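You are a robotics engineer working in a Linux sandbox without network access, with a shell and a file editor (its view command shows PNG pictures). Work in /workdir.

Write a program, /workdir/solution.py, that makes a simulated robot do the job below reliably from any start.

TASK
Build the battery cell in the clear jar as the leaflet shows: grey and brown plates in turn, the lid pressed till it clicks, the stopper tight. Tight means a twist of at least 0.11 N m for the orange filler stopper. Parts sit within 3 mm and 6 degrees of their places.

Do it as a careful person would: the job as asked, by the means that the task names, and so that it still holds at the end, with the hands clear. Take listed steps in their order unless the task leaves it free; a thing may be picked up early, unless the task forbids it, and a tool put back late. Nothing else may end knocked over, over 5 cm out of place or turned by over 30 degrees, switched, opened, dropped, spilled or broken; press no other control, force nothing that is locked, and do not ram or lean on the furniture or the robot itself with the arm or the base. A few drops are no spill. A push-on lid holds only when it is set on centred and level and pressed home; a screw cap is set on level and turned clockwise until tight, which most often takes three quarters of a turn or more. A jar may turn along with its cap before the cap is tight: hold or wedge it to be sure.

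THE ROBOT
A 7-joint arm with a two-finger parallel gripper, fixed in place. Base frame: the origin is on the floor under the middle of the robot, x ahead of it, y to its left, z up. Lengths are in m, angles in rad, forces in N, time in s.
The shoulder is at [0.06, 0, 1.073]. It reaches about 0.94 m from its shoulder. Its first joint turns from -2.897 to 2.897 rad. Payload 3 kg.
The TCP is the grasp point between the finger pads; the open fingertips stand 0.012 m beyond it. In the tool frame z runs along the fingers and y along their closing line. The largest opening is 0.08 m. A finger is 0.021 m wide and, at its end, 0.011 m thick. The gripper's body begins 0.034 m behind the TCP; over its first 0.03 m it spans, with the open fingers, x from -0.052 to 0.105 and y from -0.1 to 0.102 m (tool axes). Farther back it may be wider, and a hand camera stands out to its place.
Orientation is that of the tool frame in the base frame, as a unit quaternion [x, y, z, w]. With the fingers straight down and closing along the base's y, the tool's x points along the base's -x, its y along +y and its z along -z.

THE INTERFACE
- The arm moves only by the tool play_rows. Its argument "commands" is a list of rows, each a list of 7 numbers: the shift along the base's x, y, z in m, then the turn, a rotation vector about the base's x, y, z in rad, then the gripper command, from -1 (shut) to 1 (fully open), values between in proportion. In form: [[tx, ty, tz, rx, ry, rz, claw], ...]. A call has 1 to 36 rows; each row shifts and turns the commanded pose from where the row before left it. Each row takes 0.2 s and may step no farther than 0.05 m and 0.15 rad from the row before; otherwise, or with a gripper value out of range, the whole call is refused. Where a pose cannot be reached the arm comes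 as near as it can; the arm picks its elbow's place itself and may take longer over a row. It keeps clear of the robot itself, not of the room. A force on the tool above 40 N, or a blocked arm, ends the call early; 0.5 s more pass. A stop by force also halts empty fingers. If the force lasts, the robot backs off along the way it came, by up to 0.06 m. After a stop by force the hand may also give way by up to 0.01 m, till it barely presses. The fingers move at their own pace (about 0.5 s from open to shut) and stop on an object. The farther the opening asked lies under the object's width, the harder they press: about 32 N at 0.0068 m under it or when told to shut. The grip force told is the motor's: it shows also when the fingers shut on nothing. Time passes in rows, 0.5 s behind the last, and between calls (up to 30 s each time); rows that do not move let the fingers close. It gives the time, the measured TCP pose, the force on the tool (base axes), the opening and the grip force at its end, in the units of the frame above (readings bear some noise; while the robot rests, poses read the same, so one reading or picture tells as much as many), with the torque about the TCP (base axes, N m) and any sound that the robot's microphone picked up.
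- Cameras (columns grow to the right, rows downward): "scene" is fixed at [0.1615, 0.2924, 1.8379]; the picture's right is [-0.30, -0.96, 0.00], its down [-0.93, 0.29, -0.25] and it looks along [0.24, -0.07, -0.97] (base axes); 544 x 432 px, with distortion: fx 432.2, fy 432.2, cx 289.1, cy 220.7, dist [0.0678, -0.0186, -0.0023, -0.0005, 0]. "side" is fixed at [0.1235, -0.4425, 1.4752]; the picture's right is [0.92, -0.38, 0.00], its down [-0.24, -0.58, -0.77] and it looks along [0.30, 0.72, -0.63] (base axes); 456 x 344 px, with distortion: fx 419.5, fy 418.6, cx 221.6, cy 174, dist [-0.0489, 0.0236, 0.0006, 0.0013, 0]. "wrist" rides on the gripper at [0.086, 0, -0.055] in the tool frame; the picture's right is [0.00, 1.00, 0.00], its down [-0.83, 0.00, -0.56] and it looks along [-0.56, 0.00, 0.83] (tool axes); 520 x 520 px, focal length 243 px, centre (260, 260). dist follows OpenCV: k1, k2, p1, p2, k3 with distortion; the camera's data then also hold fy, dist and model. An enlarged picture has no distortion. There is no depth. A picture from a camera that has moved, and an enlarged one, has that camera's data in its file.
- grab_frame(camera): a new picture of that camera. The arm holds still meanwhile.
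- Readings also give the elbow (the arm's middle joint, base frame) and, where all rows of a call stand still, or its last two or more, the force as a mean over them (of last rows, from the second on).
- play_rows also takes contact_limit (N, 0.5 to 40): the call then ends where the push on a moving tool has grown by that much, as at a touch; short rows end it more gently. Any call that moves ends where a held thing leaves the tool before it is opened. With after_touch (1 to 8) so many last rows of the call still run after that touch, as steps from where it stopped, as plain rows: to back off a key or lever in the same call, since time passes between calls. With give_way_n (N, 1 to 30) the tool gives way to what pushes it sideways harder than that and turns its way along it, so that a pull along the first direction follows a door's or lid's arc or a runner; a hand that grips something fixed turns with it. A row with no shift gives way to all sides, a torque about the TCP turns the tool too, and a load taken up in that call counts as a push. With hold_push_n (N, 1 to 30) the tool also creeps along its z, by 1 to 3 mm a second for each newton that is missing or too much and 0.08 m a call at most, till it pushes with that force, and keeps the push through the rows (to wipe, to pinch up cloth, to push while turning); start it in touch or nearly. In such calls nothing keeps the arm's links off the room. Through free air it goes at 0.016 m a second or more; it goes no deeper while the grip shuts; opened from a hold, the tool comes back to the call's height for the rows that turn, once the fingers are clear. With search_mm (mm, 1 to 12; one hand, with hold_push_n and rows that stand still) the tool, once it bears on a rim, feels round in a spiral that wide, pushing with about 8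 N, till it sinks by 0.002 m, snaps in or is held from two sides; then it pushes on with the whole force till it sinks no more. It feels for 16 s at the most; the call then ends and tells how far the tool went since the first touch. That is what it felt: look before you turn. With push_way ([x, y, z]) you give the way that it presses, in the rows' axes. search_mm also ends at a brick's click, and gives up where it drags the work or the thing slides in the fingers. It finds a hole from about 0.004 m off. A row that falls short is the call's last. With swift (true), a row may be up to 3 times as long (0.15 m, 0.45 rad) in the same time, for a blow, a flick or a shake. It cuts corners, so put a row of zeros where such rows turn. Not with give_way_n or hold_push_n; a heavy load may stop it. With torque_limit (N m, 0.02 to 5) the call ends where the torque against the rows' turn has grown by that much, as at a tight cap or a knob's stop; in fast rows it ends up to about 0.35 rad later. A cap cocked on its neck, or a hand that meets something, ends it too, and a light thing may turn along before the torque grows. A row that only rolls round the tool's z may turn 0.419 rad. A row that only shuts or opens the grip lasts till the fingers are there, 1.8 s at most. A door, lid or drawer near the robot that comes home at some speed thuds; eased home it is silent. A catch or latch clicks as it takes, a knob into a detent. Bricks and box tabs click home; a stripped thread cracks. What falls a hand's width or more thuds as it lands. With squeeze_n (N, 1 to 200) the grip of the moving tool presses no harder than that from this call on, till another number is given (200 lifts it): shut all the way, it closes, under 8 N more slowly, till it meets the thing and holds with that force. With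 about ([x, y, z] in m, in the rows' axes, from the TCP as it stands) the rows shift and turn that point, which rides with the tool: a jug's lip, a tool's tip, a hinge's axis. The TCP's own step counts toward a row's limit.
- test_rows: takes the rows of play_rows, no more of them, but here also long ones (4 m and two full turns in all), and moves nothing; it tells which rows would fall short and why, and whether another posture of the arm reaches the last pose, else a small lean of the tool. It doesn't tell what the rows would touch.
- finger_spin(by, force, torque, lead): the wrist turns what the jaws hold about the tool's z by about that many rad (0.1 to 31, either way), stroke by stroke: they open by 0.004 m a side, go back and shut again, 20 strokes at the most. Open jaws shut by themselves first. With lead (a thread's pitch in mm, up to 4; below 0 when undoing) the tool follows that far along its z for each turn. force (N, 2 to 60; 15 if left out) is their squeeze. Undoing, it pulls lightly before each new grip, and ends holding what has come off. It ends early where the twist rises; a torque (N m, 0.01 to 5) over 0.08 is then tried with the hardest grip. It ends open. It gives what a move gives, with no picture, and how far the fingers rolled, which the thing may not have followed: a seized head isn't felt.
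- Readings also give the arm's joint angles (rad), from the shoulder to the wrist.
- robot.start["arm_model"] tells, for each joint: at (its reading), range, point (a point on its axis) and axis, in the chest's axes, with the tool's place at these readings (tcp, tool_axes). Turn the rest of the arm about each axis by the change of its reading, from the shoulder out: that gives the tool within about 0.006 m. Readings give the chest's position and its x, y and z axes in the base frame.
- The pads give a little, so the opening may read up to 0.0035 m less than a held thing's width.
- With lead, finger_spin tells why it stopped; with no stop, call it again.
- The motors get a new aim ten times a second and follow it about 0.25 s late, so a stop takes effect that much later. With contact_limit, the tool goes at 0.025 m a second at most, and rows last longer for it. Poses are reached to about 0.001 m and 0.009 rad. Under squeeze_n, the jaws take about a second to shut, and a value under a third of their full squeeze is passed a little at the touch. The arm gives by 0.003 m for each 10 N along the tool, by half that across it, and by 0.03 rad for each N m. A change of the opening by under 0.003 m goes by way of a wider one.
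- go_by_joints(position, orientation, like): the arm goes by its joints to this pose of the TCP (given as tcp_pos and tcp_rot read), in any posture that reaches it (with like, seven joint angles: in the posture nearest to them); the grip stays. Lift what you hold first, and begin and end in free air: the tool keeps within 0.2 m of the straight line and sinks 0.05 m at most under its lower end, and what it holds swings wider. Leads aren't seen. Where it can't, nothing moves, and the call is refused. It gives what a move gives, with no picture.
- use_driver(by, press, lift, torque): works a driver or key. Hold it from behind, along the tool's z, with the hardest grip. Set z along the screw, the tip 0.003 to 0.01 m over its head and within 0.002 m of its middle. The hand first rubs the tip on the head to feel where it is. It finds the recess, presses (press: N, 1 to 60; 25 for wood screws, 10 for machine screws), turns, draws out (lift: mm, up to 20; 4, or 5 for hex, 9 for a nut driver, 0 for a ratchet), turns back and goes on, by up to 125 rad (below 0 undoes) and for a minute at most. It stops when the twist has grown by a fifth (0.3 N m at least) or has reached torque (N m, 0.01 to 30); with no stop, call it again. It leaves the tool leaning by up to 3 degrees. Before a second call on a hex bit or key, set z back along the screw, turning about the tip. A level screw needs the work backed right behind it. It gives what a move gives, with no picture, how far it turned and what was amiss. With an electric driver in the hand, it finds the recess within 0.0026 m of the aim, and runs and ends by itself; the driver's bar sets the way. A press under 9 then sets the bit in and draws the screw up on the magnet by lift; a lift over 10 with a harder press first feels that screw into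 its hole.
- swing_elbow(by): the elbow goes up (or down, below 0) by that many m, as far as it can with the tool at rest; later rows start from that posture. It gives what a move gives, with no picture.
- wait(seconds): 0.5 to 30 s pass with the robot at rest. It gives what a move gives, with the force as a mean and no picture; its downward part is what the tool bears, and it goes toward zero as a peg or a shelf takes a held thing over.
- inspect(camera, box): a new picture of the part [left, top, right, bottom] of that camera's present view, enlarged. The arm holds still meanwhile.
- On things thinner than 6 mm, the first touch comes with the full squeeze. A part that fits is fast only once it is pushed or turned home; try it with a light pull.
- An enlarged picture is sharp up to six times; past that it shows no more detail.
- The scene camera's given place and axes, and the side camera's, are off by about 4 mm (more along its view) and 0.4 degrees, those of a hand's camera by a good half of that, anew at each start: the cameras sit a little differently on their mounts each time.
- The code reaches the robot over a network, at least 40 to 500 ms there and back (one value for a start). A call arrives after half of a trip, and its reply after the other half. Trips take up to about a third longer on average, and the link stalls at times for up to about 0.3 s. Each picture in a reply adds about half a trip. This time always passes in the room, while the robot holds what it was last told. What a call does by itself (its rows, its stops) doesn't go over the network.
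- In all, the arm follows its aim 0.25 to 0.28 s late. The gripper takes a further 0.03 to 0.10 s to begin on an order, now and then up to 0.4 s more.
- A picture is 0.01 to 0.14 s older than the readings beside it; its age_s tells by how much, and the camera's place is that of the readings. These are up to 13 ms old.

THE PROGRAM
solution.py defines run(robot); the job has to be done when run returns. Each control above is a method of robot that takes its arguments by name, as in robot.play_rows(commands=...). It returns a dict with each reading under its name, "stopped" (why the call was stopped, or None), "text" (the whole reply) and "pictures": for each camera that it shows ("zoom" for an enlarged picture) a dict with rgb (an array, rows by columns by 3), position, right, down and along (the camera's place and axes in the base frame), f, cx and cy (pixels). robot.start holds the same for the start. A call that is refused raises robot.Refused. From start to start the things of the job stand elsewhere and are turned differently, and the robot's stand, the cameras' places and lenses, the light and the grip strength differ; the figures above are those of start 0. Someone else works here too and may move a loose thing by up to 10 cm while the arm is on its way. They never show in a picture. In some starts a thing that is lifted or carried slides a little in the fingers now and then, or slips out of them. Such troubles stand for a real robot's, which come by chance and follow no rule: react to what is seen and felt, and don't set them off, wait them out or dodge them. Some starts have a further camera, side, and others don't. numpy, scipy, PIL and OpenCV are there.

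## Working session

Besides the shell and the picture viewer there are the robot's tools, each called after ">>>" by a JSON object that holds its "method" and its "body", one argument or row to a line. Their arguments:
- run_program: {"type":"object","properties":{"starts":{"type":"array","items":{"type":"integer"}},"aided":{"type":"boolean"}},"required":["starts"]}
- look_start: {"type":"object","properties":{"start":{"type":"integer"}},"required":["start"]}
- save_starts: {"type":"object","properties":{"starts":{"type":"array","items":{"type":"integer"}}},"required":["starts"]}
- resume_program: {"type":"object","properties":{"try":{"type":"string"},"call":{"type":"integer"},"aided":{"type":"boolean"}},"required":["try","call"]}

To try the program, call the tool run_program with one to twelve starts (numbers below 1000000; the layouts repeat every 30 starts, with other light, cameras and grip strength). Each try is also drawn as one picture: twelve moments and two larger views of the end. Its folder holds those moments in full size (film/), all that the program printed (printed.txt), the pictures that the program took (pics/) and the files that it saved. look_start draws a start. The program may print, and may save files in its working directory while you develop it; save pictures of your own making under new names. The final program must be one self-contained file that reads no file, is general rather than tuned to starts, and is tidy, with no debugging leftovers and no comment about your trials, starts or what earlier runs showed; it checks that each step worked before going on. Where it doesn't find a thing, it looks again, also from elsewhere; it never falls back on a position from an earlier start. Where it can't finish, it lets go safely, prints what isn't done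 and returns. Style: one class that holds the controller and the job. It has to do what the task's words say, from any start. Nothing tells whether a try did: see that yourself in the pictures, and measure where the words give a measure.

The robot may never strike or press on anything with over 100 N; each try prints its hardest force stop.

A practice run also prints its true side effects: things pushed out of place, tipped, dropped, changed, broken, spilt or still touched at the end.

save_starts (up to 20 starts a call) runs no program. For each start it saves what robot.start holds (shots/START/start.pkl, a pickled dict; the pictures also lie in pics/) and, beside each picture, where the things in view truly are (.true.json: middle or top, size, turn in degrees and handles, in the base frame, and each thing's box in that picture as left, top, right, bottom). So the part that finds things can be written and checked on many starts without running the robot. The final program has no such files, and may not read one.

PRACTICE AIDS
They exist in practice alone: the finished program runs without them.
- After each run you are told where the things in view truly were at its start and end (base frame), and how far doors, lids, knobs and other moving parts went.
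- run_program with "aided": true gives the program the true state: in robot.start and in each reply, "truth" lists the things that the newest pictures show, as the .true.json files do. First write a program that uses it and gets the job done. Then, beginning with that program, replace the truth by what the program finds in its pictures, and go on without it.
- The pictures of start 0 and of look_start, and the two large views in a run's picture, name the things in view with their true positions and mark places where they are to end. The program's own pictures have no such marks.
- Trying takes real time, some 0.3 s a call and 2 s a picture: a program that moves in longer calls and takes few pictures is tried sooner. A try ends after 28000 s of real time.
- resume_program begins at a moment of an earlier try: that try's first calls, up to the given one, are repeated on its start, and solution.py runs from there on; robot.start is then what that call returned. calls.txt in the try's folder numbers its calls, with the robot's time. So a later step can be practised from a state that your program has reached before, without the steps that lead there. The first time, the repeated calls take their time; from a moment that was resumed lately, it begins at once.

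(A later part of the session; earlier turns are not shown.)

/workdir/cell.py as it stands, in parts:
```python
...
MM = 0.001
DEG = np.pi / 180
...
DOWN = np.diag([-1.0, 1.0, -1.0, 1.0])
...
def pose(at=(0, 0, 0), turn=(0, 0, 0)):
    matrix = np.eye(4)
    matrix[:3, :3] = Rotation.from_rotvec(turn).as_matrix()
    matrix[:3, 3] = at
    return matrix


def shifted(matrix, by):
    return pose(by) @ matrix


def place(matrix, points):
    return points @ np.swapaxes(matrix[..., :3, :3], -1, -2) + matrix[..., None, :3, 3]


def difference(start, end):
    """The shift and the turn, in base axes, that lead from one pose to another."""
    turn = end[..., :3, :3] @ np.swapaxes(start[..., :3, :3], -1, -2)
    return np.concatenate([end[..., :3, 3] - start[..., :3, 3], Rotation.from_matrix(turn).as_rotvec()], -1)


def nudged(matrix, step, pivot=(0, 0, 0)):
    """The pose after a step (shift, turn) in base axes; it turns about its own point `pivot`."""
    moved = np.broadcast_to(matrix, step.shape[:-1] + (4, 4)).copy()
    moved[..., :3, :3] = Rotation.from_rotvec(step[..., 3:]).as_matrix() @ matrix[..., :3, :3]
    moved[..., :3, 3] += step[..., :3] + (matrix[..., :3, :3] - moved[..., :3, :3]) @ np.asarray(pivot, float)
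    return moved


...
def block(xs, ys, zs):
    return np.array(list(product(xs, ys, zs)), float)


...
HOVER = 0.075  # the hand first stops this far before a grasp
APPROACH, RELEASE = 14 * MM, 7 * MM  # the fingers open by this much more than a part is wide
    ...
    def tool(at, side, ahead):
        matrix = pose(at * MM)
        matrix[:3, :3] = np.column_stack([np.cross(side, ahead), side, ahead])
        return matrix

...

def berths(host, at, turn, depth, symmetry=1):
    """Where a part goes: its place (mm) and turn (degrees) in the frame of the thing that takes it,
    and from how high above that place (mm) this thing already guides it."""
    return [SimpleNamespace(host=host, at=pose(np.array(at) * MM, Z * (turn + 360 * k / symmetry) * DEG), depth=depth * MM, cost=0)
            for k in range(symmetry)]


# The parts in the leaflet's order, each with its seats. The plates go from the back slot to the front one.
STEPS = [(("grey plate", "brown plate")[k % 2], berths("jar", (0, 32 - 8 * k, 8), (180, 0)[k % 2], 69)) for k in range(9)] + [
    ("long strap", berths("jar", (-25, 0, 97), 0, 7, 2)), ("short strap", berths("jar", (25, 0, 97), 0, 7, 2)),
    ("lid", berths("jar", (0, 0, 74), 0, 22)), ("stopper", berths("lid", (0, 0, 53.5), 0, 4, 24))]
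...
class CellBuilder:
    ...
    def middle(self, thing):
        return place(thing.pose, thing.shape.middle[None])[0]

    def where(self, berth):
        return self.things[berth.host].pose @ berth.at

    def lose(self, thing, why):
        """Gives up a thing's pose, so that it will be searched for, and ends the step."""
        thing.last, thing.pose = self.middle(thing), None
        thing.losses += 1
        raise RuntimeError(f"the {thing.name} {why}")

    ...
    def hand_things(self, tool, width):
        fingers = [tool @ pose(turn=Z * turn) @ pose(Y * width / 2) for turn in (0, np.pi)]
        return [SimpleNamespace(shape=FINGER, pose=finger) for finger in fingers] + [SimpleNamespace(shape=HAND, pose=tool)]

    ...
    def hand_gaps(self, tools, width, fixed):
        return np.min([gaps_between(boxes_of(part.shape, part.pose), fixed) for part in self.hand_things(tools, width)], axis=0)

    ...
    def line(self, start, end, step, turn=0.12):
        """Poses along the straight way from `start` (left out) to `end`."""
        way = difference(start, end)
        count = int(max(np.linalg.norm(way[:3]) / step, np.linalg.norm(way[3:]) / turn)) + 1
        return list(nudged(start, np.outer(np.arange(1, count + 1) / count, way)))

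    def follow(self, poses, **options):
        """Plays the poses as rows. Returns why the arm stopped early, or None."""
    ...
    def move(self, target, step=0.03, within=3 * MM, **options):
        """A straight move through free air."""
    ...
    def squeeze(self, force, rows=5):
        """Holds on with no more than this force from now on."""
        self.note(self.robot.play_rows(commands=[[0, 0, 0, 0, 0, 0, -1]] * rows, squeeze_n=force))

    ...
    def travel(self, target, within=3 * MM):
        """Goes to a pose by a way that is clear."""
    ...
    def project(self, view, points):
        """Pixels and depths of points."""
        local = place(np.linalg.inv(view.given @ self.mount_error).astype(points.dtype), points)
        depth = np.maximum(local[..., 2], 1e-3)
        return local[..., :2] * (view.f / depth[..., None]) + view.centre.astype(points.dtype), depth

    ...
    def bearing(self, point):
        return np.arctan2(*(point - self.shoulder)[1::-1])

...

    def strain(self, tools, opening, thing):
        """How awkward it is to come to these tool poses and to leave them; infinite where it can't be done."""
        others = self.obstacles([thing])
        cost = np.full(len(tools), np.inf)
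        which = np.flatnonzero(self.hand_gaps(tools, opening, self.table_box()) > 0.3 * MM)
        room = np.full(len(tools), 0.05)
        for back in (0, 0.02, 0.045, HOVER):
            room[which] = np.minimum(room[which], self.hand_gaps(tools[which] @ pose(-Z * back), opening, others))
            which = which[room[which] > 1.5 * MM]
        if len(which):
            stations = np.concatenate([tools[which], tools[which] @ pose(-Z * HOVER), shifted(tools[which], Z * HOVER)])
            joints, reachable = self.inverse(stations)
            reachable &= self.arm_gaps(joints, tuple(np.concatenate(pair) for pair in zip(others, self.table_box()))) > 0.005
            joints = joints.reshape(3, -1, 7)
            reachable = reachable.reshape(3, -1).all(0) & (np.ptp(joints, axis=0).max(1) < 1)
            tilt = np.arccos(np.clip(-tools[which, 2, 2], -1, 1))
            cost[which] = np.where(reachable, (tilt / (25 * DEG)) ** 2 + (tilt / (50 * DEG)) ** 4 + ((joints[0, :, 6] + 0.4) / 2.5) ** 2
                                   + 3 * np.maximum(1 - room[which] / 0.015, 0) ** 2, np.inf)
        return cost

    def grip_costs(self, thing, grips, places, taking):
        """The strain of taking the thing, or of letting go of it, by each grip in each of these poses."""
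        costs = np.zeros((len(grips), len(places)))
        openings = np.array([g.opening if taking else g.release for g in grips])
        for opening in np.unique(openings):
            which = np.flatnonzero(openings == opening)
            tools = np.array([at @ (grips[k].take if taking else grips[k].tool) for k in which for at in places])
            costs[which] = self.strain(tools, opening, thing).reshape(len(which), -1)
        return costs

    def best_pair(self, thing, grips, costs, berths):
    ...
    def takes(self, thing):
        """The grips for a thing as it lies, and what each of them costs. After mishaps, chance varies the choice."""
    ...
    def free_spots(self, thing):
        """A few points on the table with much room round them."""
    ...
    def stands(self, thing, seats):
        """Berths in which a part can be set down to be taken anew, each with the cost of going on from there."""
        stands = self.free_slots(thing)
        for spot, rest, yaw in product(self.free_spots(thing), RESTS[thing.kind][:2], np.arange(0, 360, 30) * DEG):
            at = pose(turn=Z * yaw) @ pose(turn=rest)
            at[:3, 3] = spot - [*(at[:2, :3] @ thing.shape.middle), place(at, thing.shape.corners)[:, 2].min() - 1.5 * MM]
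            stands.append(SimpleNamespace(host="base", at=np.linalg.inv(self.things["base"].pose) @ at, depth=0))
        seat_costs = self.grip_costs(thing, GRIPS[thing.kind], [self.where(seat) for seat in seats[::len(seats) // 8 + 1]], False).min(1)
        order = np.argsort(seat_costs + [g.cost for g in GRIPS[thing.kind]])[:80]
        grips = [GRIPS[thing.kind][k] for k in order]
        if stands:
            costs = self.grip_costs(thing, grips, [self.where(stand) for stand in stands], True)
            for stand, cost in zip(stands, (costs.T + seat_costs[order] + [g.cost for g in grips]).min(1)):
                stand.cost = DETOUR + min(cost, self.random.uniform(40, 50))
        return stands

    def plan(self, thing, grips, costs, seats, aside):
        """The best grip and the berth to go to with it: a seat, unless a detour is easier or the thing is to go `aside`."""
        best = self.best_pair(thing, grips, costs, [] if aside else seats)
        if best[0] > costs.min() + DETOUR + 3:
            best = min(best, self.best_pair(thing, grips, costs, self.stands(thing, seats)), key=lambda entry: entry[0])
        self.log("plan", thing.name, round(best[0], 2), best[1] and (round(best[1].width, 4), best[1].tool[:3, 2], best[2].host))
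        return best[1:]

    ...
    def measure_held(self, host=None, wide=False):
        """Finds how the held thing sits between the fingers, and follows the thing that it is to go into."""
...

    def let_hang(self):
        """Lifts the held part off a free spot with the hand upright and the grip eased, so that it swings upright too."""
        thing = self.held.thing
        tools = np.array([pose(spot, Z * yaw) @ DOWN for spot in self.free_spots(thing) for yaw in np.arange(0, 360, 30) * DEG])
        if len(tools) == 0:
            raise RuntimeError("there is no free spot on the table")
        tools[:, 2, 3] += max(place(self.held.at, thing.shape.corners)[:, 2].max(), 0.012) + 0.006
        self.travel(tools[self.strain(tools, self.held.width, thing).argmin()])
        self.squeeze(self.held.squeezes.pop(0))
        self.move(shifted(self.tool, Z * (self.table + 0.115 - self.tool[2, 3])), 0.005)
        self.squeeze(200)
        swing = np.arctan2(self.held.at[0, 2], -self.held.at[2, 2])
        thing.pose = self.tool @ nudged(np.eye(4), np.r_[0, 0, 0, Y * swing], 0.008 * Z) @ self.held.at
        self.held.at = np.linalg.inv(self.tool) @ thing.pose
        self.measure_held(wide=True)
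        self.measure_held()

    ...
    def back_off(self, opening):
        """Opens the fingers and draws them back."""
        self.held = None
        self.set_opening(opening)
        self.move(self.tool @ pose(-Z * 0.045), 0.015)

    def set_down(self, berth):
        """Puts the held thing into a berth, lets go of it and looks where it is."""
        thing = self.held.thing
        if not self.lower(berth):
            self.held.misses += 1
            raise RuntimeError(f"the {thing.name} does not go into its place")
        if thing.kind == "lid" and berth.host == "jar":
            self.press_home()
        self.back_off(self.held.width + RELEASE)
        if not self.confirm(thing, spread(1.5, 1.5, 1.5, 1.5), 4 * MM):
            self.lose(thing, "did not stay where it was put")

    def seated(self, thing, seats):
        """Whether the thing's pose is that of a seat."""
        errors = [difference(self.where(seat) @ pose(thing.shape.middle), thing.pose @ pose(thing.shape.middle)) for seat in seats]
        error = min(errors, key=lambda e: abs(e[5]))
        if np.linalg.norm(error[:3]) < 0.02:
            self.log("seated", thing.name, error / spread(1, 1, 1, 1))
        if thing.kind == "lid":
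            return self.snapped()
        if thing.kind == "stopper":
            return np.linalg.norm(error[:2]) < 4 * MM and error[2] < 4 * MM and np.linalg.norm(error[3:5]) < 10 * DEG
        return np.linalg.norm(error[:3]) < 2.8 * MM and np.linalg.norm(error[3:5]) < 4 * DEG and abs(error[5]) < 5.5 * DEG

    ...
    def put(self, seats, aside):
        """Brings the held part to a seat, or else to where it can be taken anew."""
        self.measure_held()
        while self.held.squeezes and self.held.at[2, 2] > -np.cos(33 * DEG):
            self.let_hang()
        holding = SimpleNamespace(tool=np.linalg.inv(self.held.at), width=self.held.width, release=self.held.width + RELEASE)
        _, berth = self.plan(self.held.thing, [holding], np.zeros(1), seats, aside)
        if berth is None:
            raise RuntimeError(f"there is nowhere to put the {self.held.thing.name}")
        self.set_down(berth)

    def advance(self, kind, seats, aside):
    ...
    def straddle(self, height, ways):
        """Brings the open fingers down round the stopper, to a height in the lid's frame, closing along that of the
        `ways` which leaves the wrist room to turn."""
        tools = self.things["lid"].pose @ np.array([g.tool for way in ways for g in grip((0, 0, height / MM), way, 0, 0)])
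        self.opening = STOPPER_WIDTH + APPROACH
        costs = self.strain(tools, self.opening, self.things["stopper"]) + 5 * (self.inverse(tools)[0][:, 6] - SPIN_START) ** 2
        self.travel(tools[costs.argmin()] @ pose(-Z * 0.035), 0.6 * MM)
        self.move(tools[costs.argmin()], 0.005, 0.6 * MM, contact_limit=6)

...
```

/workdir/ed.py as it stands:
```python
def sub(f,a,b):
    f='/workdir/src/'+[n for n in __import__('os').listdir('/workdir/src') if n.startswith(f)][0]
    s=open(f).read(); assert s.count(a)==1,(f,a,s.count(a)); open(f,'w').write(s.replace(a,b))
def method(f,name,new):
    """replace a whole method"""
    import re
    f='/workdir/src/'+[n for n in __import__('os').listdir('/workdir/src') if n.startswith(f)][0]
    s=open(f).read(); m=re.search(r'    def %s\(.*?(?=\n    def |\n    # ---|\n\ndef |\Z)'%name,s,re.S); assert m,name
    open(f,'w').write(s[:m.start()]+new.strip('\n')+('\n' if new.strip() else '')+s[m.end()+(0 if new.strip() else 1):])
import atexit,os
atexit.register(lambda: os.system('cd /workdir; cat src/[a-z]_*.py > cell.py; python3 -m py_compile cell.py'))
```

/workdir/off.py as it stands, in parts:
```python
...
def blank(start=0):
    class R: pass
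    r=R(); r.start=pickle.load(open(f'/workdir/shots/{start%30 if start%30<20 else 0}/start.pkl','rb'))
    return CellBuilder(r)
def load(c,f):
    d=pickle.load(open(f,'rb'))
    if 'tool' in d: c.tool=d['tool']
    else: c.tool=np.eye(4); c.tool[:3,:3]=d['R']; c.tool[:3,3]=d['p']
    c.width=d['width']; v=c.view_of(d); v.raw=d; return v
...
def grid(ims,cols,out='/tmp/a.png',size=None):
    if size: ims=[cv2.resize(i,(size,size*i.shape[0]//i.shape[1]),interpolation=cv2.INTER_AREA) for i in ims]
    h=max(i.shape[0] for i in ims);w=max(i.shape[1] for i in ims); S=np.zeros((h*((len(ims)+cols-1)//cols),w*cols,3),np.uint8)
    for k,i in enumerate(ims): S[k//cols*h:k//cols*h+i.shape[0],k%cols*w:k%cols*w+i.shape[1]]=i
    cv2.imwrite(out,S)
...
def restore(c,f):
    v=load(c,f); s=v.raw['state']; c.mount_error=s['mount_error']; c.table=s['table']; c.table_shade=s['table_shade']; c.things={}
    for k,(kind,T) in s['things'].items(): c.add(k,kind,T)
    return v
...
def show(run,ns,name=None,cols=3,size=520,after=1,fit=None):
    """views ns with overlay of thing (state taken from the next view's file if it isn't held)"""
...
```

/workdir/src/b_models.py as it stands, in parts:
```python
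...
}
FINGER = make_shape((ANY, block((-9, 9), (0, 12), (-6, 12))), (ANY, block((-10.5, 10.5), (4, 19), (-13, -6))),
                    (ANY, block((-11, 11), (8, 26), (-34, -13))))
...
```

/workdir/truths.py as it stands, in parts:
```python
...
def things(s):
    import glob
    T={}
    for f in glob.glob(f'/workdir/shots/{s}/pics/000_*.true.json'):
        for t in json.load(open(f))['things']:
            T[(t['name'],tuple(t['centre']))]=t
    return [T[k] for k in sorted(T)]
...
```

View /workdir/runs/024_start40/film.png

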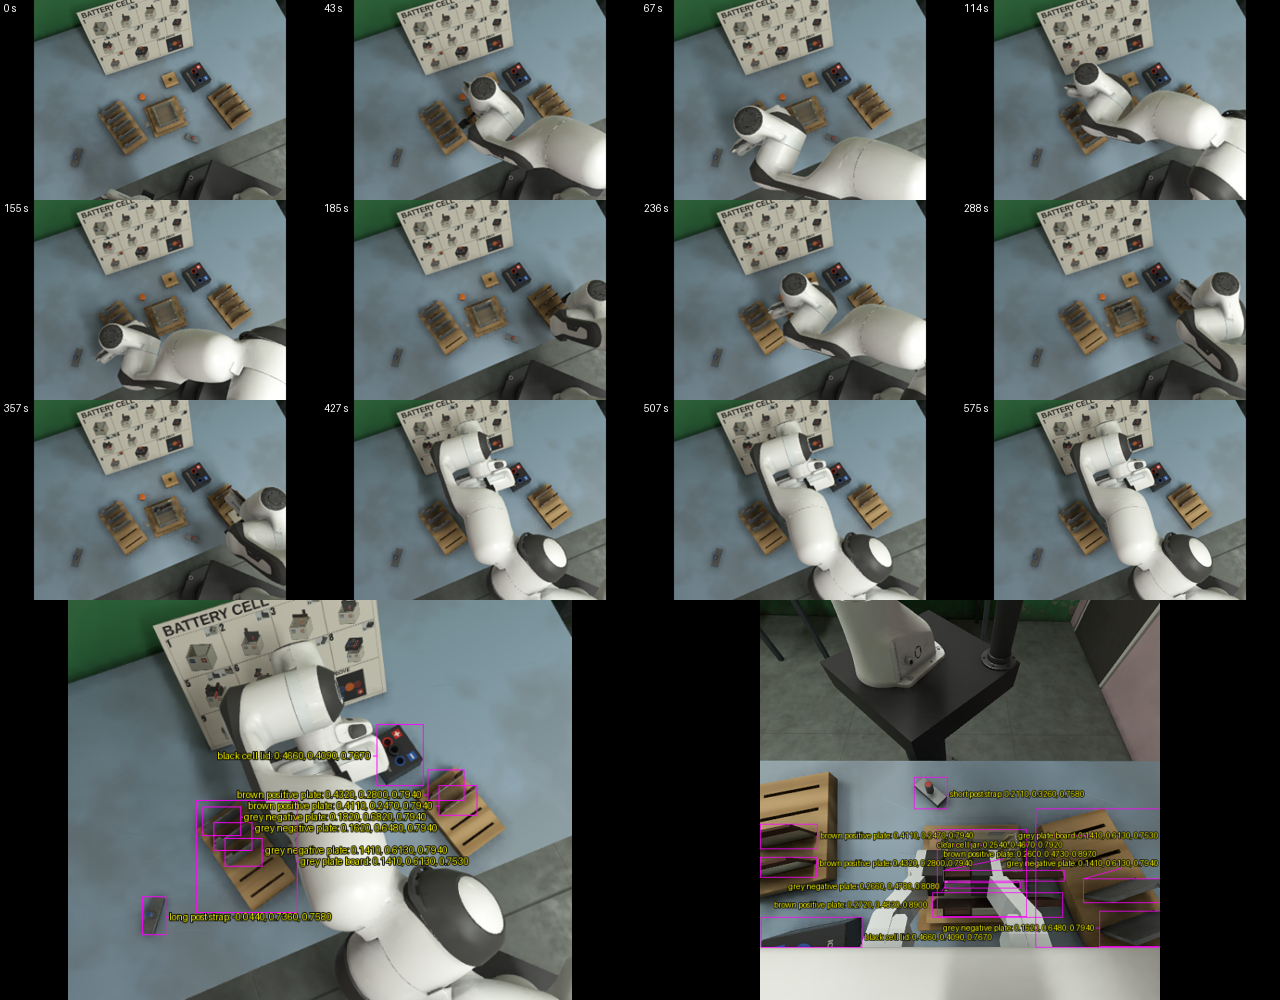

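```bash
cd /workdir; sed -n '110,171p' runs/024_start40/log.txt | grep -v cand | cut -c1-150; sed -n '211,240p' runs/024_start40/log.txt | cut -c1-150; cat off.py | head -70
```

```text
Trying again, as the brown plate 2 slipped out of the fingers.
[37|265] find brown plate 2 True [66.  66.  65.1 54.2] [385.  215.5 801.3]
[37|265] find brown plate 2 False [] 0
[37|265] find brown plate 2 False [] 0
[40|296] find brown plate 2 True [68.3 68.3 68.2] [385.2 215.5 801.3]
[40|296] find brown plate 2 False [] 0
[40|296] find brown plate 2 False [] 0
[40|296] plan brown plate 2 3.55 (0.014, array([ 0.,  0., -1.]), 'jar')
[41|311] confirm brown plate 2 0.91 0.99 [ 0.   0.2 -0.7 -0.  -0.   0.1]
[42|314] confirm brown plate 2 0.92 0.99 [ 0.3 -0.1  0.4 -0.3 -0.1 -0.1]
[42|320] grip brown plate 2 0.0137 [ 1.  -0.2 -0.   0.3 -0.2  0. ]
Trying again, as the brown plate 2 slipped out of the fingers.
[45|334] find brown plate 2 True [72.3 71.7 56.8 56.6 56.4] [368.6 167.2 765.6]
[45|334] find brown plate 2 False [] 0
[45|334] find brown plate 2 False [] 0
[48|365] find brown plate 2 True [71.  70.8 70.8 53.3 53.3 53.3] [368.8 167.8 767.1]
[48|365] find brown plate 2 False [] 0
[48|365] find brown plate 2 False [] 0
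[48|365] plan brown plate 2 14.49 (0.014, array([ 0. , -0.9, -0.5]), 'jar')
[71|488] held brown plate 2 [0.9, 0.91] 0.81 [-1.  -0.4 -0.5  0.3 -0.5 -0.2]
[71|492] lower brown plate 2 6 68.8 [ 0.5 -0.6 -2. ] 
[72|492] held brown plate 2 [0.97, 0.94] 0.86 [ 0.  -0.1  0.   0.1  0.   0.1]
Trying again, as the brown plate 2 does not go into its place.
[73|494] held brown plate 2 [0.97, 0.92] 0.86 [ 0.  -0.1 -0.   0.1  0.  -0. ]
[73|494] plan brown plate 2 inf None
Trying again, as there is nowhere to put the brown plate 2.
[74|494] held brown plate 2 [0.96, 0.92] 0.87 [-0.  -0.1 -0.   0.1 -0.  -0. ]
[74|494] plan brown plate 2 inf None
Trying again, as there is nowhere to put the brown plate 2.
[75|494] held brown plate 2 [0.97, 0.92] 0.87 [-0.  -0.1 -0.   0.1 -0.   0. ]
[75|494] plan brown plate 2 inf None
Trying again, as there is nowhere to put the brown plate 2.
[76|494] held brown plate 2 [0.98, 0.93] 0.86 [ 0.  -0.1 -0.   0.1 -0.   0. ]
[76|494] plan brown plate 2 inf None
Trying again, as there is nowhere to put the brown plate 2.
[77|494] held brown plate 2 [0.98, 0.93] 0.86 [-0.  -0.1 -0.   0.1 -0.   0. ]
[77|494] plan brown plate 2 inf None
Trying again, as there is nowhere to put the brown plate 2.
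[78|494] held brown plate 2 [0.98, 0.93] 0.86 [-0.  -0.1 -0.   0.1 -0.  -0. ]
[78|494] plan brown plate 2 inf None
Trying again, as there is nowhere to put the brown plate 2.
[79|494] held brown plate 2 [0.96, 0.92] 0.88 [ 0.1 -0.1 -0.   0.1  0.  -0. ]
[79|494] plan brown plate 2 inf None
Trying again, as there is nowhere to put the brown plate 2.
[80|494] held brown plate 2 [0.97, 0.92] 0.88 [-0.1 -0.1 -0.   0.1 -0.   0. ]
[80|494] plan brown plate 2 inf None
Trying again, as there is nowhere to put the brown plate 2.
[81|494] held brown plate 2 [0.96, 0.91] 0.9 [ 0.1 -0.1 -0.   0.1  0.  -0. ]
[81|494] plan brown plate 2 inf None
"""offline helpers"""
import sys,pickle,glob,os,re
sys.path.insert(0,'/workdir')
import numpy as np, cv2
os.system('cd /workdir; cat src/[a-z]_*.py > cell.py')
from cell import *
np.set_printoptions(precision=2,suppress=True,linewidth=170)
def blank(start=0):
    class R: pass
    r=R(); r.start=pickle.load(open(f'/workdir/shots/{start%30 if start%30<20 else 0}/start.pkl','rb'))
    return CellBuilder(r)
def load(c,f):
    d=pickle.load(open(f,'rb'))
    if 'tool' in d: c.tool=d['tool']
    else: c.tool=np.eye(4); c.tool[:3,:3]=d['R']; c.tool[:3,3]=d['p']
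    c.width=d['width']; v=c.view_of(d); v.raw=d; return v
def add(c,name,kind,T):
    t=SimpleNamespace(name=name,kind=kind,shape=SHAPES[kind],pose=T); c.things[name]=t; return t
KIND={'grey negative plate':'grey plate','brown positive plate':'brown plate','long post strap':'long strap','short post strap':'short strap','black cell lid':'lid','orange filler stopper':'stopper','grey plate board':'grey rack','brown plate board':'brown rack','vent rest':'rest','clear cell jar':'jar','leaflet':'leaflet'}
def truth_pose(t):
    k=KIND[t['name']]; R=pose(turn=Z*t['yaw']*DEG+(Z*np.pi if k=='grey plate' else 0))
    if t.get('tilt',0)>80 and k=='stopper': R=R@pose(turn=Y*np.pi/2)
    if k=='leaflet': return shifted(R,[*t['centre'][:2],.74])
    return shifted(R@pose(-SHAPES[k].middle),t['centre'])
def from_truth(c,T):
    c.things={}
    for i,t in enumerate(T):
        k=KIND[t['name']]
        if k not in SHAPES: continue
        th=add(c,k+(str(i) if 'plate' in k else ''),k,truth_pose(t))
        if k=='jar': add(c,'base','base',shifted(th.pose,-12*MM*Z))
def draw(c,v,things,scale=1):
    im=cv2.resize(np.clip(v.rgb,0,255).astype(np.uint8)[...,::-1].copy(),None,fx=scale,fy=scale,interpolation=cv2.INTER_CUBIC)
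    for t in things:
        cl=c.edge_clues(t,v,1.2*MM)
        if not cl: continue
        uv,_=c.project(v,cl.points); ok=(cl.strengths*np.exp(-.5*(cl.offsets/2/cl.blur[:,None])**2)).max(1)
        for p,o in zip(uv,ok): cv2.circle(im,tuple(np.round(((p+.5)*scale-.5)*16).astype(int)),18,(0,255,0) if o>.4 else (255,0,255),-1,cv2.LINE_AA,4)
    return im
def grid(ims,cols,out='/tmp/a.png',size=None):
    if size: ims=[cv2.resize(i,(size,size*i.shape[0]//i.shape[1]),interpolation=cv2.INTER_AREA) for i in ims]
    h=max(i.shape[0] for i in ims);w=max(i.shape[1] for i in ims); S=np.zeros((h*((len(ims)+cols-1)//cols),w*cols,3),np.uint8)
    for k,i in enumerate(ims): S[k//cols*h:k//cols*h+i.shape[0],k%cols*w:k%cols*w+i.shape[1]]=i
    cv2.imwrite(out,S)
def err(T,U,mid=np.zeros(3)):
    d=difference(T@pose(mid),U@pose(mid)); return np.r_[d[:3]/MM,d[3:]/DEG]
def restore(c,f):
    v=load(c,f); s=v.raw['state']; c.mount_error=s['mount_error']; c.table=s['table']; c.table_shade=s['table_shade']; c.things={}
    for k,(kind,T) in s['things'].items(): c.add(k,kind,T)
    return v
COL=np.uint8([(200,160,120),(60,150,220),(130,130,130),(10,10,10),(30,40,100),(210,240,240),(0,0,255),(255,0,0),(0,140,255)])
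def labels(c,v):
    ch=c.chances(v.rgb); im=COL[ch.argmax(-1)].copy(); im[ch.max(-1)<.5]=(255,0,255); return im
def tint(c,rgb):
    l=np.log(rgb+4)-c.table_shade; return np.stack([l[...,0]-l[...,1],l[...,2]-l[...,1],l.mean(-1)],-1)
def show(run,ns,name=None,cols=3,size=520,after=1,fit=None):
    """views ns with overlay of thing (state taken from the next view's file if it isn't held)"""
    c=blank(int(re.findall(r'start(\d+)',run)[0])); ims=[]
    for n in ns:
        v=restore(c,f'runs/{run}/v{n}.pkl'); held=v.raw['state']['held']
        nm=name or held
        if nm and nm!=held and os.path.exists(f'runs/{run}/v{n+after}.pkl'):
            T=pickle.load(open(f'runs/{run}/v{n+after}.pkl','rb'))['state']['things'][nm][1]
            if T is not None and pickle.load(open(f'runs/{run}/v{n+after}.pkl','rb'))['state']['held']!=nm: c.things[nm].pose=T
        th=[c.things[nm]] if nm and c.things[nm].pose is not None else []
        if fit and th: print(n,c.fit(th[0],[v],*fit))
        im=draw(c,v,th,size/v.rgb.shape[0]); cv2.putText(im,str(n),(5,22),0,.7,(0,255,255),2); ims.append(im)
    grid(ims,cols)
def scene(s):
    import truths
```

```bash
cd /workdir; cat > /tmp/t.py <<'EOF'
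from off import *
show('024_start40',[49,52,53,55,67,74],'brown plate 2',size=420)
EOF
python3 - < /tmp/t.py; sed -n '181,182p;203,206p' runs/024_start40/log.txt | cut -c1-100
```

```text
[53|425] lower brown plate 2 6 68.1 [ 0.2 -0.7 -0.5] 
[54|425] held brown plate 2 [0.98, 0.4] 0.81 [ 3.4  0.1 -0.3  0.2  2.7  1.3]
[66|469] held brown plate 2 [0.97, 0.93] 0.94 [-0.3  0.   0.   0.  -0.2  0.2]
[67|473] held brown plate 2 [0.89, 0.9] 0.87 [-2.2 -0.5 -0.1  0.3 -1.3 -0.5]
[67|480] lower brown plate 2 6 7.3 [-0.1 -0.2  0.1] 
[68|480] held brown plate 2 [0.97, 0.93] 0.79 [ 0.7  0.  -0.   0.   0.3 -0.1]
```

View /tmp/a.png

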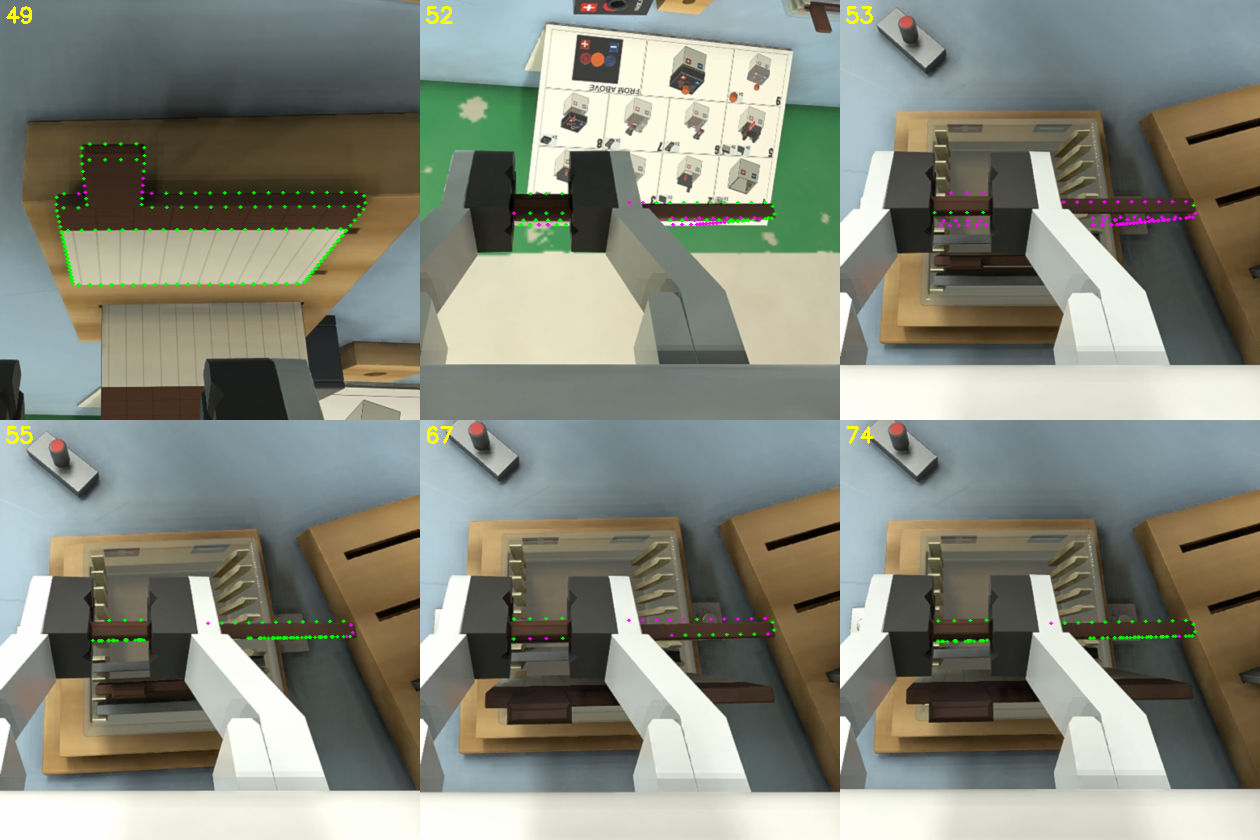

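```bash
cd /workdir; cat > /tmp/t.py <<'EOF'
from off import *
show('024_start40',[34,38,40,42,43,46],None,size=400)
EOF
python3 - < /tmp/t.py; grep -n "play_rows" runs/024_start40/calls.txt | awk -F' ' '$2>315 && $2<325'
```

```text
107:107 317.2 s play_rows
108:108 318.3 s play_rows
109:109 319.5 s play_rows
110:110 321.2 s play_rows
111:111 322.4 s play_rows
```

View /tmp/a.png

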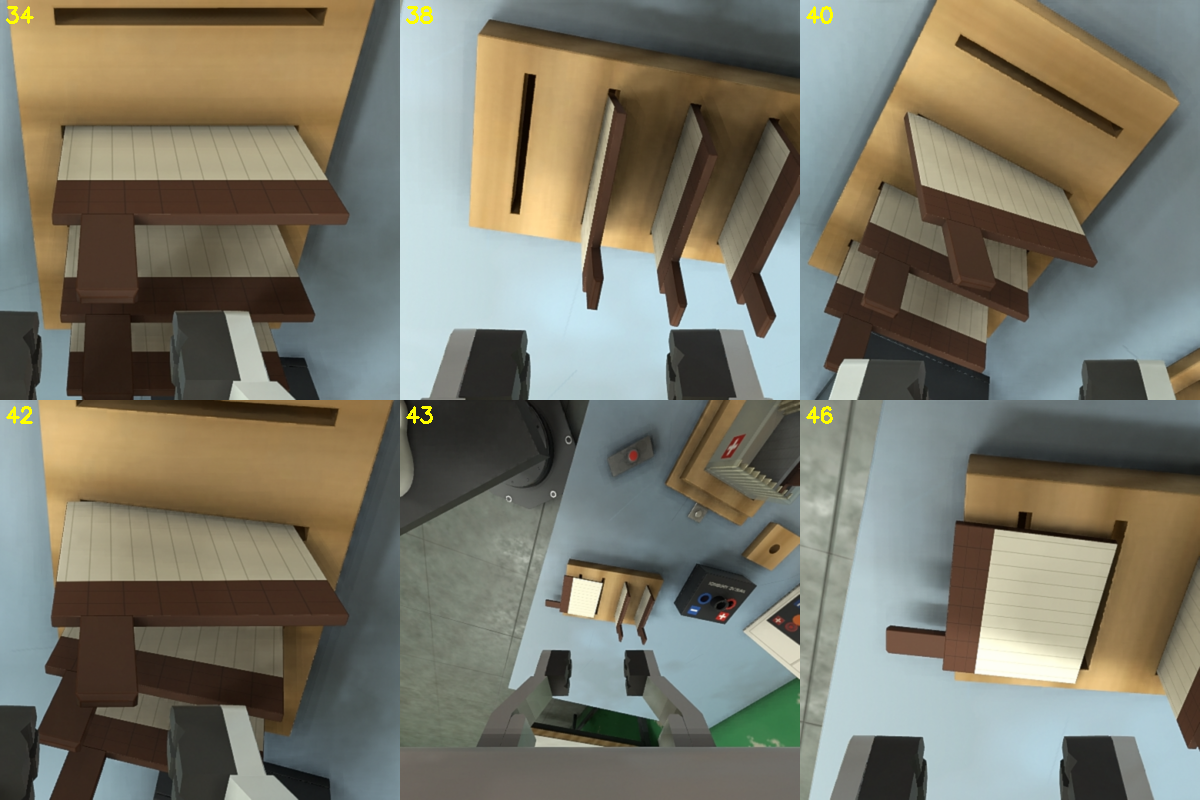

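```bash
cd /workdir; cat > /tmp/t.py <<'EOF'
from ed import *
sub('f','''    def strain(self, tools, opening, thing):
        """How awkward it is to come to these tool poses and to leave them; infinite where it can't be done."""''',
'''    def strain(self, tools, thing, opening, width):
        """How awkward it is to come to these tool poses and to leave them, with the fingers open and with them
        shut to `width`; infinite where it can't be done."""''')
sub('f','''        for back in (0, 0.02, 0.045, HOVER):
            room[which] = np.minimum(room[which], self.hand_gaps(tools[which] @ pose(-Z * back), opening, others))''',
'''        for back, gape in ((0, opening), (0, width), (0.02, opening), (0.045, opening), (HOVER, opening)):
            room[which] = np.minimum(room[which], self.hand_gaps(tools[which] @ pose(-Z * back), gape, others))''')
method('f','grip_costs','''    def grip_costs(self, thing, grips, places, taking):
        """The strain of taking the thing, or of letting go of it, by each grip in each of these poses."""
        costs = np.zeros((len(grips), len(places)))
        gapes = np.array([(g.opening if taking else g.release, g.width) for g in grips])
        for gape in np.unique(gapes, axis=0):
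            which = np.flatnonzero((gapes == gape).all(1))
            tools = np.array([at @ (grips[k].take if taking else grips[k].tool) for k in which for at in places])
            costs[which] = self.strain(tools, thing, *gape).reshape(len(which), -1)
        return costs
''')
method('f','let_hang','''    def go_over_free_spot(self):
        """Takes the held part to just over a free spot of the table, with the hand upright."""
        thing = self.held.thing
        tools = np.array([pose(spot, Z * yaw) @ DOWN for spot in self.free_spots(thing) for yaw in np.arange(0, 360, 30) * DEG])
        if len(tools) == 0:
            raise RuntimeError("there is no free spot on the table")
        tools[:, 2, 3] += max(place(self.held.at, thing.shape.corners)[:, 2].max(), 0.012) + 0.006
        self.travel(tools[self.strain(tools, thing, self.held.width + RELEASE, self.held.width).argmin()])

    def lay_down(self):
        """Lets go of the held part on the table, as it is."""
        thing = self.held.thing
        self.go_over_free_spot()
        self.follow(self.line(self.tool, shifted(self.tool, -Z * 0.008), MM), contact_limit=3)
        self.back_off(self.held.width + APPROACH)
        self.lose(thing, "had to be laid down")

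    def let_hang(self):
        """Lifts the held part off a free spot with the grip eased, so that it swings upright."""
        thing = self.held.thing
        self.go_over_free_spot()
        self.squeeze(self.held.squeezes.pop(0))
        self.move(shifted(self.tool, Z * (self.table + 0.115 - self.tool[2, 3])), 0.005)
        self.squeeze(200)
        swing = np.arctan2(self.held.at[0, 2], -self.held.at[2, 2])
        thing.pose = self.tool @ nudged(np.eye(4), np.r_[0, 0, 0, Y * swing], 0.008 * Z) @ self.held.at
        self.held.at = np.linalg.inv(self.tool) @ thing.pose
        self.measure_held(wide=True)
        self.measure_held()
''')
sub('f','''        if berth is None:
            raise RuntimeError(f"there is nowhere to put the {self.held.thing.name}")
        self.set_down(berth)
''','''        if berth:
            self.set_down(berth)
        else:
            self.lay_down()
''')
sub('f','self.strain(tools, self.opening, self.things["stopper"])','self.strain(tools, self.things["stopper"], self.opening, self.opening)')
sub('f','''        self.back_off(self.held.width + RELEASE)
        if not self.confirm''','''        self.back_off(self.held.width + RELEASE)
        thing.pose = shifted(thing.pose, -Z * berth.slide)
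        if not self.confirm''')
sub('f','''        errors = [difference(self.where(seat) @ pose(thing.shape.middle), thing.pose @ pose(thing.shape.middle)) for seat in seats]''',
'''        errors = [difference(self.where(seat) @ pose(thing.shape.middle), thing.pose @ pose(thing.shape.middle))
                  for seat in seats if not seat.slide]''')
sub('f','@ at, depth=0))','@ at, depth=0, slide=0))')
sub('b','''def berths(host, at, turn, depth, symmetry=1):
    """Where a part goes: its place (mm) and turn (degrees) in the frame of the thing that takes it,
    and from how high above that place (mm) this thing already guides it."""
    return [SimpleNamespace(host=host, at=pose(np.array(at) * MM, Z * (turn + 360 * k / symmetry) * DEG), depth=depth * MM, cost=0)
            for k in range(symmetry)]
''','''def berths(host, at, turn, depth, symmetry=1, slides=(0,)):
    """Where a part goes: its place (mm) and turn (degrees) in the frame of the thing that takes it, from how
    high above that place (mm) this thing already guides it, and how far (mm) it may be left to slide by itself."""
    return [SimpleNamespace(host=host, at=pose((at + slide * Z) * MM, Z * (turn + 360 * k / symmetry) * DEG),
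                            depth=(depth - slide) * MM, slide=slide * MM, cost=slide / 4)
            for slide in slides for k in range(symmetry)]
''')
sub('b','''berths("jar", (0, 32 - 8 * k, 8), (180, 0)[k % 2], 69)) for k in range(9)] + [''','''berths("jar", (0, 32 - 8 * k, 8), (180, 0)[k % 2], 69, slides=(0, 10, 20, 30)))
         for k in range(9)] + [''')
EOF
python3 - < /tmp/t.py; grep -n "strain(" cell.py; cat > /tmp/t.py <<'EOF'
from off import *
import time
c=blank(40); c.log=lambda *w: print(*w)
v=restore(c,'runs/024_start40/v49.pkl')
c.jar_home=c.things['jar'].pose; c.work=c.bearing(c.middle(c.things['jar']))
c.table_views=[load(c,f'runs/024_start40/v{n}.pkl') for n in (2,3,4,11,12,13)]
print([v.rgb.shape for v in c.table_views])
t=c.things['brown plate 2']; t.losses=2
for k in range(4):
    t0=time.time(); g,b=c.plan(t,*c.takes(t),STEPS[3][1],False); print(b.slide,b.at[:3,3],time.time()-t0)
EOF
python3 - < /tmp/t.py
```

```text
1050:    def strain(self, tools, thing, opening, width):
1078:            costs[which] = self.strain(tools, thing, *gape).reshape(len(which), -1)
1258:        self.travel(tools[self.strain(tools, thing, self.held.width + RELEASE, self.held.width).argmin()])
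1409:        costs = self.strain(tools, self.things["stopper"], self.opening, self.opening) + 5 * (self.inverse(tools)[0][:, 6] - SPIN_START) ** 2
[(432, 544, 3), (520, 520, 3), (520, 520, 3), (520, 520, 3), (520, 520, 3), (520, 520, 3)]
plan brown plate 2 16.31 (0.014, array([ 0.  , -0.87, -0.5 ]), 'jar')
0.0 [0.   0.01 0.01] 2.9289097785949707
plan brown plate 2 15.2 (0.014, array([ 0.  , -0.87, -0.5 ]), 'jar')
0.0 [0.   0.01 0.01] 3.2275054454803467
plan brown plate 2 15.37 (0.014, array([ 0.  , -0.87, -0.5 ]), 'jar')
0.0 [0.   0.01 0.01] 2.516608238220215
plan brown plate 2 14.39 (0.014, array([ 0.  , -0.87, -0.5 ]), 'jar')
0.0 [0.   0.01 0.01] 3.1703648567199707
```

```bash
cd /workdir; cat > /tmp/t2.py <<'EOF'
from ed import *
sub('b','block((-10.5, 10.5), (4, 19), (-13, -6))','block((-10.5, 10.5), (0, 19), (-13, -6))')
EOF
python3 - < /tmp/t2.py; python3 - < /tmp/t.py; cat > /tmp/t3.py <<'EOF'
from off import *
c=blank(40); ims=[]
for n in (52,38):
    v=restore(c,f'runs/024_start40/v{n}.pkl'); im=cv2.resize(np.clip(v.rgb,0,255).astype(np.uint8)[...,::-1].copy(),(700,700),interpolation=cv2.INTER_CUBIC); s=700/v.rgb.shape[0]
    for h in c.hand_things(c.tool,c.width)[:2]:
        for _,cor in h.shape.solids:
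            P=place(h.pose,cor*MM if np.abs(cor).max()>1 else cor); uv=c.project(v,P)[0]*s
            for i in range(8):
                for j in range(i):
                    if (np.abs(cor[i]-cor[j])>1e-9).sum()==1: cv2.line(im,tuple(uv[i].astype(int)),tuple(uv[j].astype(int)),(0,255,0),1)
    ims.append(im)
grid(ims,2)
EOF
python3 - < /tmp/t3.py
```

```text
[(432, 544, 3), (520, 520, 3), (520, 520, 3), (520, 520, 3), (520, 520, 3), (520, 520, 3)]
plan brown plate 2 19.67 (0.014, array([ 0.  , -0.87, -0.5 ]), 'jar')
0.02 [0.   0.01 0.03] 3.0899860858917236
plan brown plate 2 18.56 (0.014, array([ 0.  , -0.87, -0.5 ]), 'jar')
0.02 [0.   0.01 0.03] 3.0080795288085938
plan brown plate 2 18.73 (0.014, array([ 0.  , -0.87, -0.5 ]), 'jar')
0.02 [0.   0.01 0.03] 3.138305187225342
plan brown plate 2 17.74 (0.014, array([ 0.  , -0.87, -0.5 ]), 'jar')
0.02 [0.   0.01 0.03] 3.0657882690429688
```

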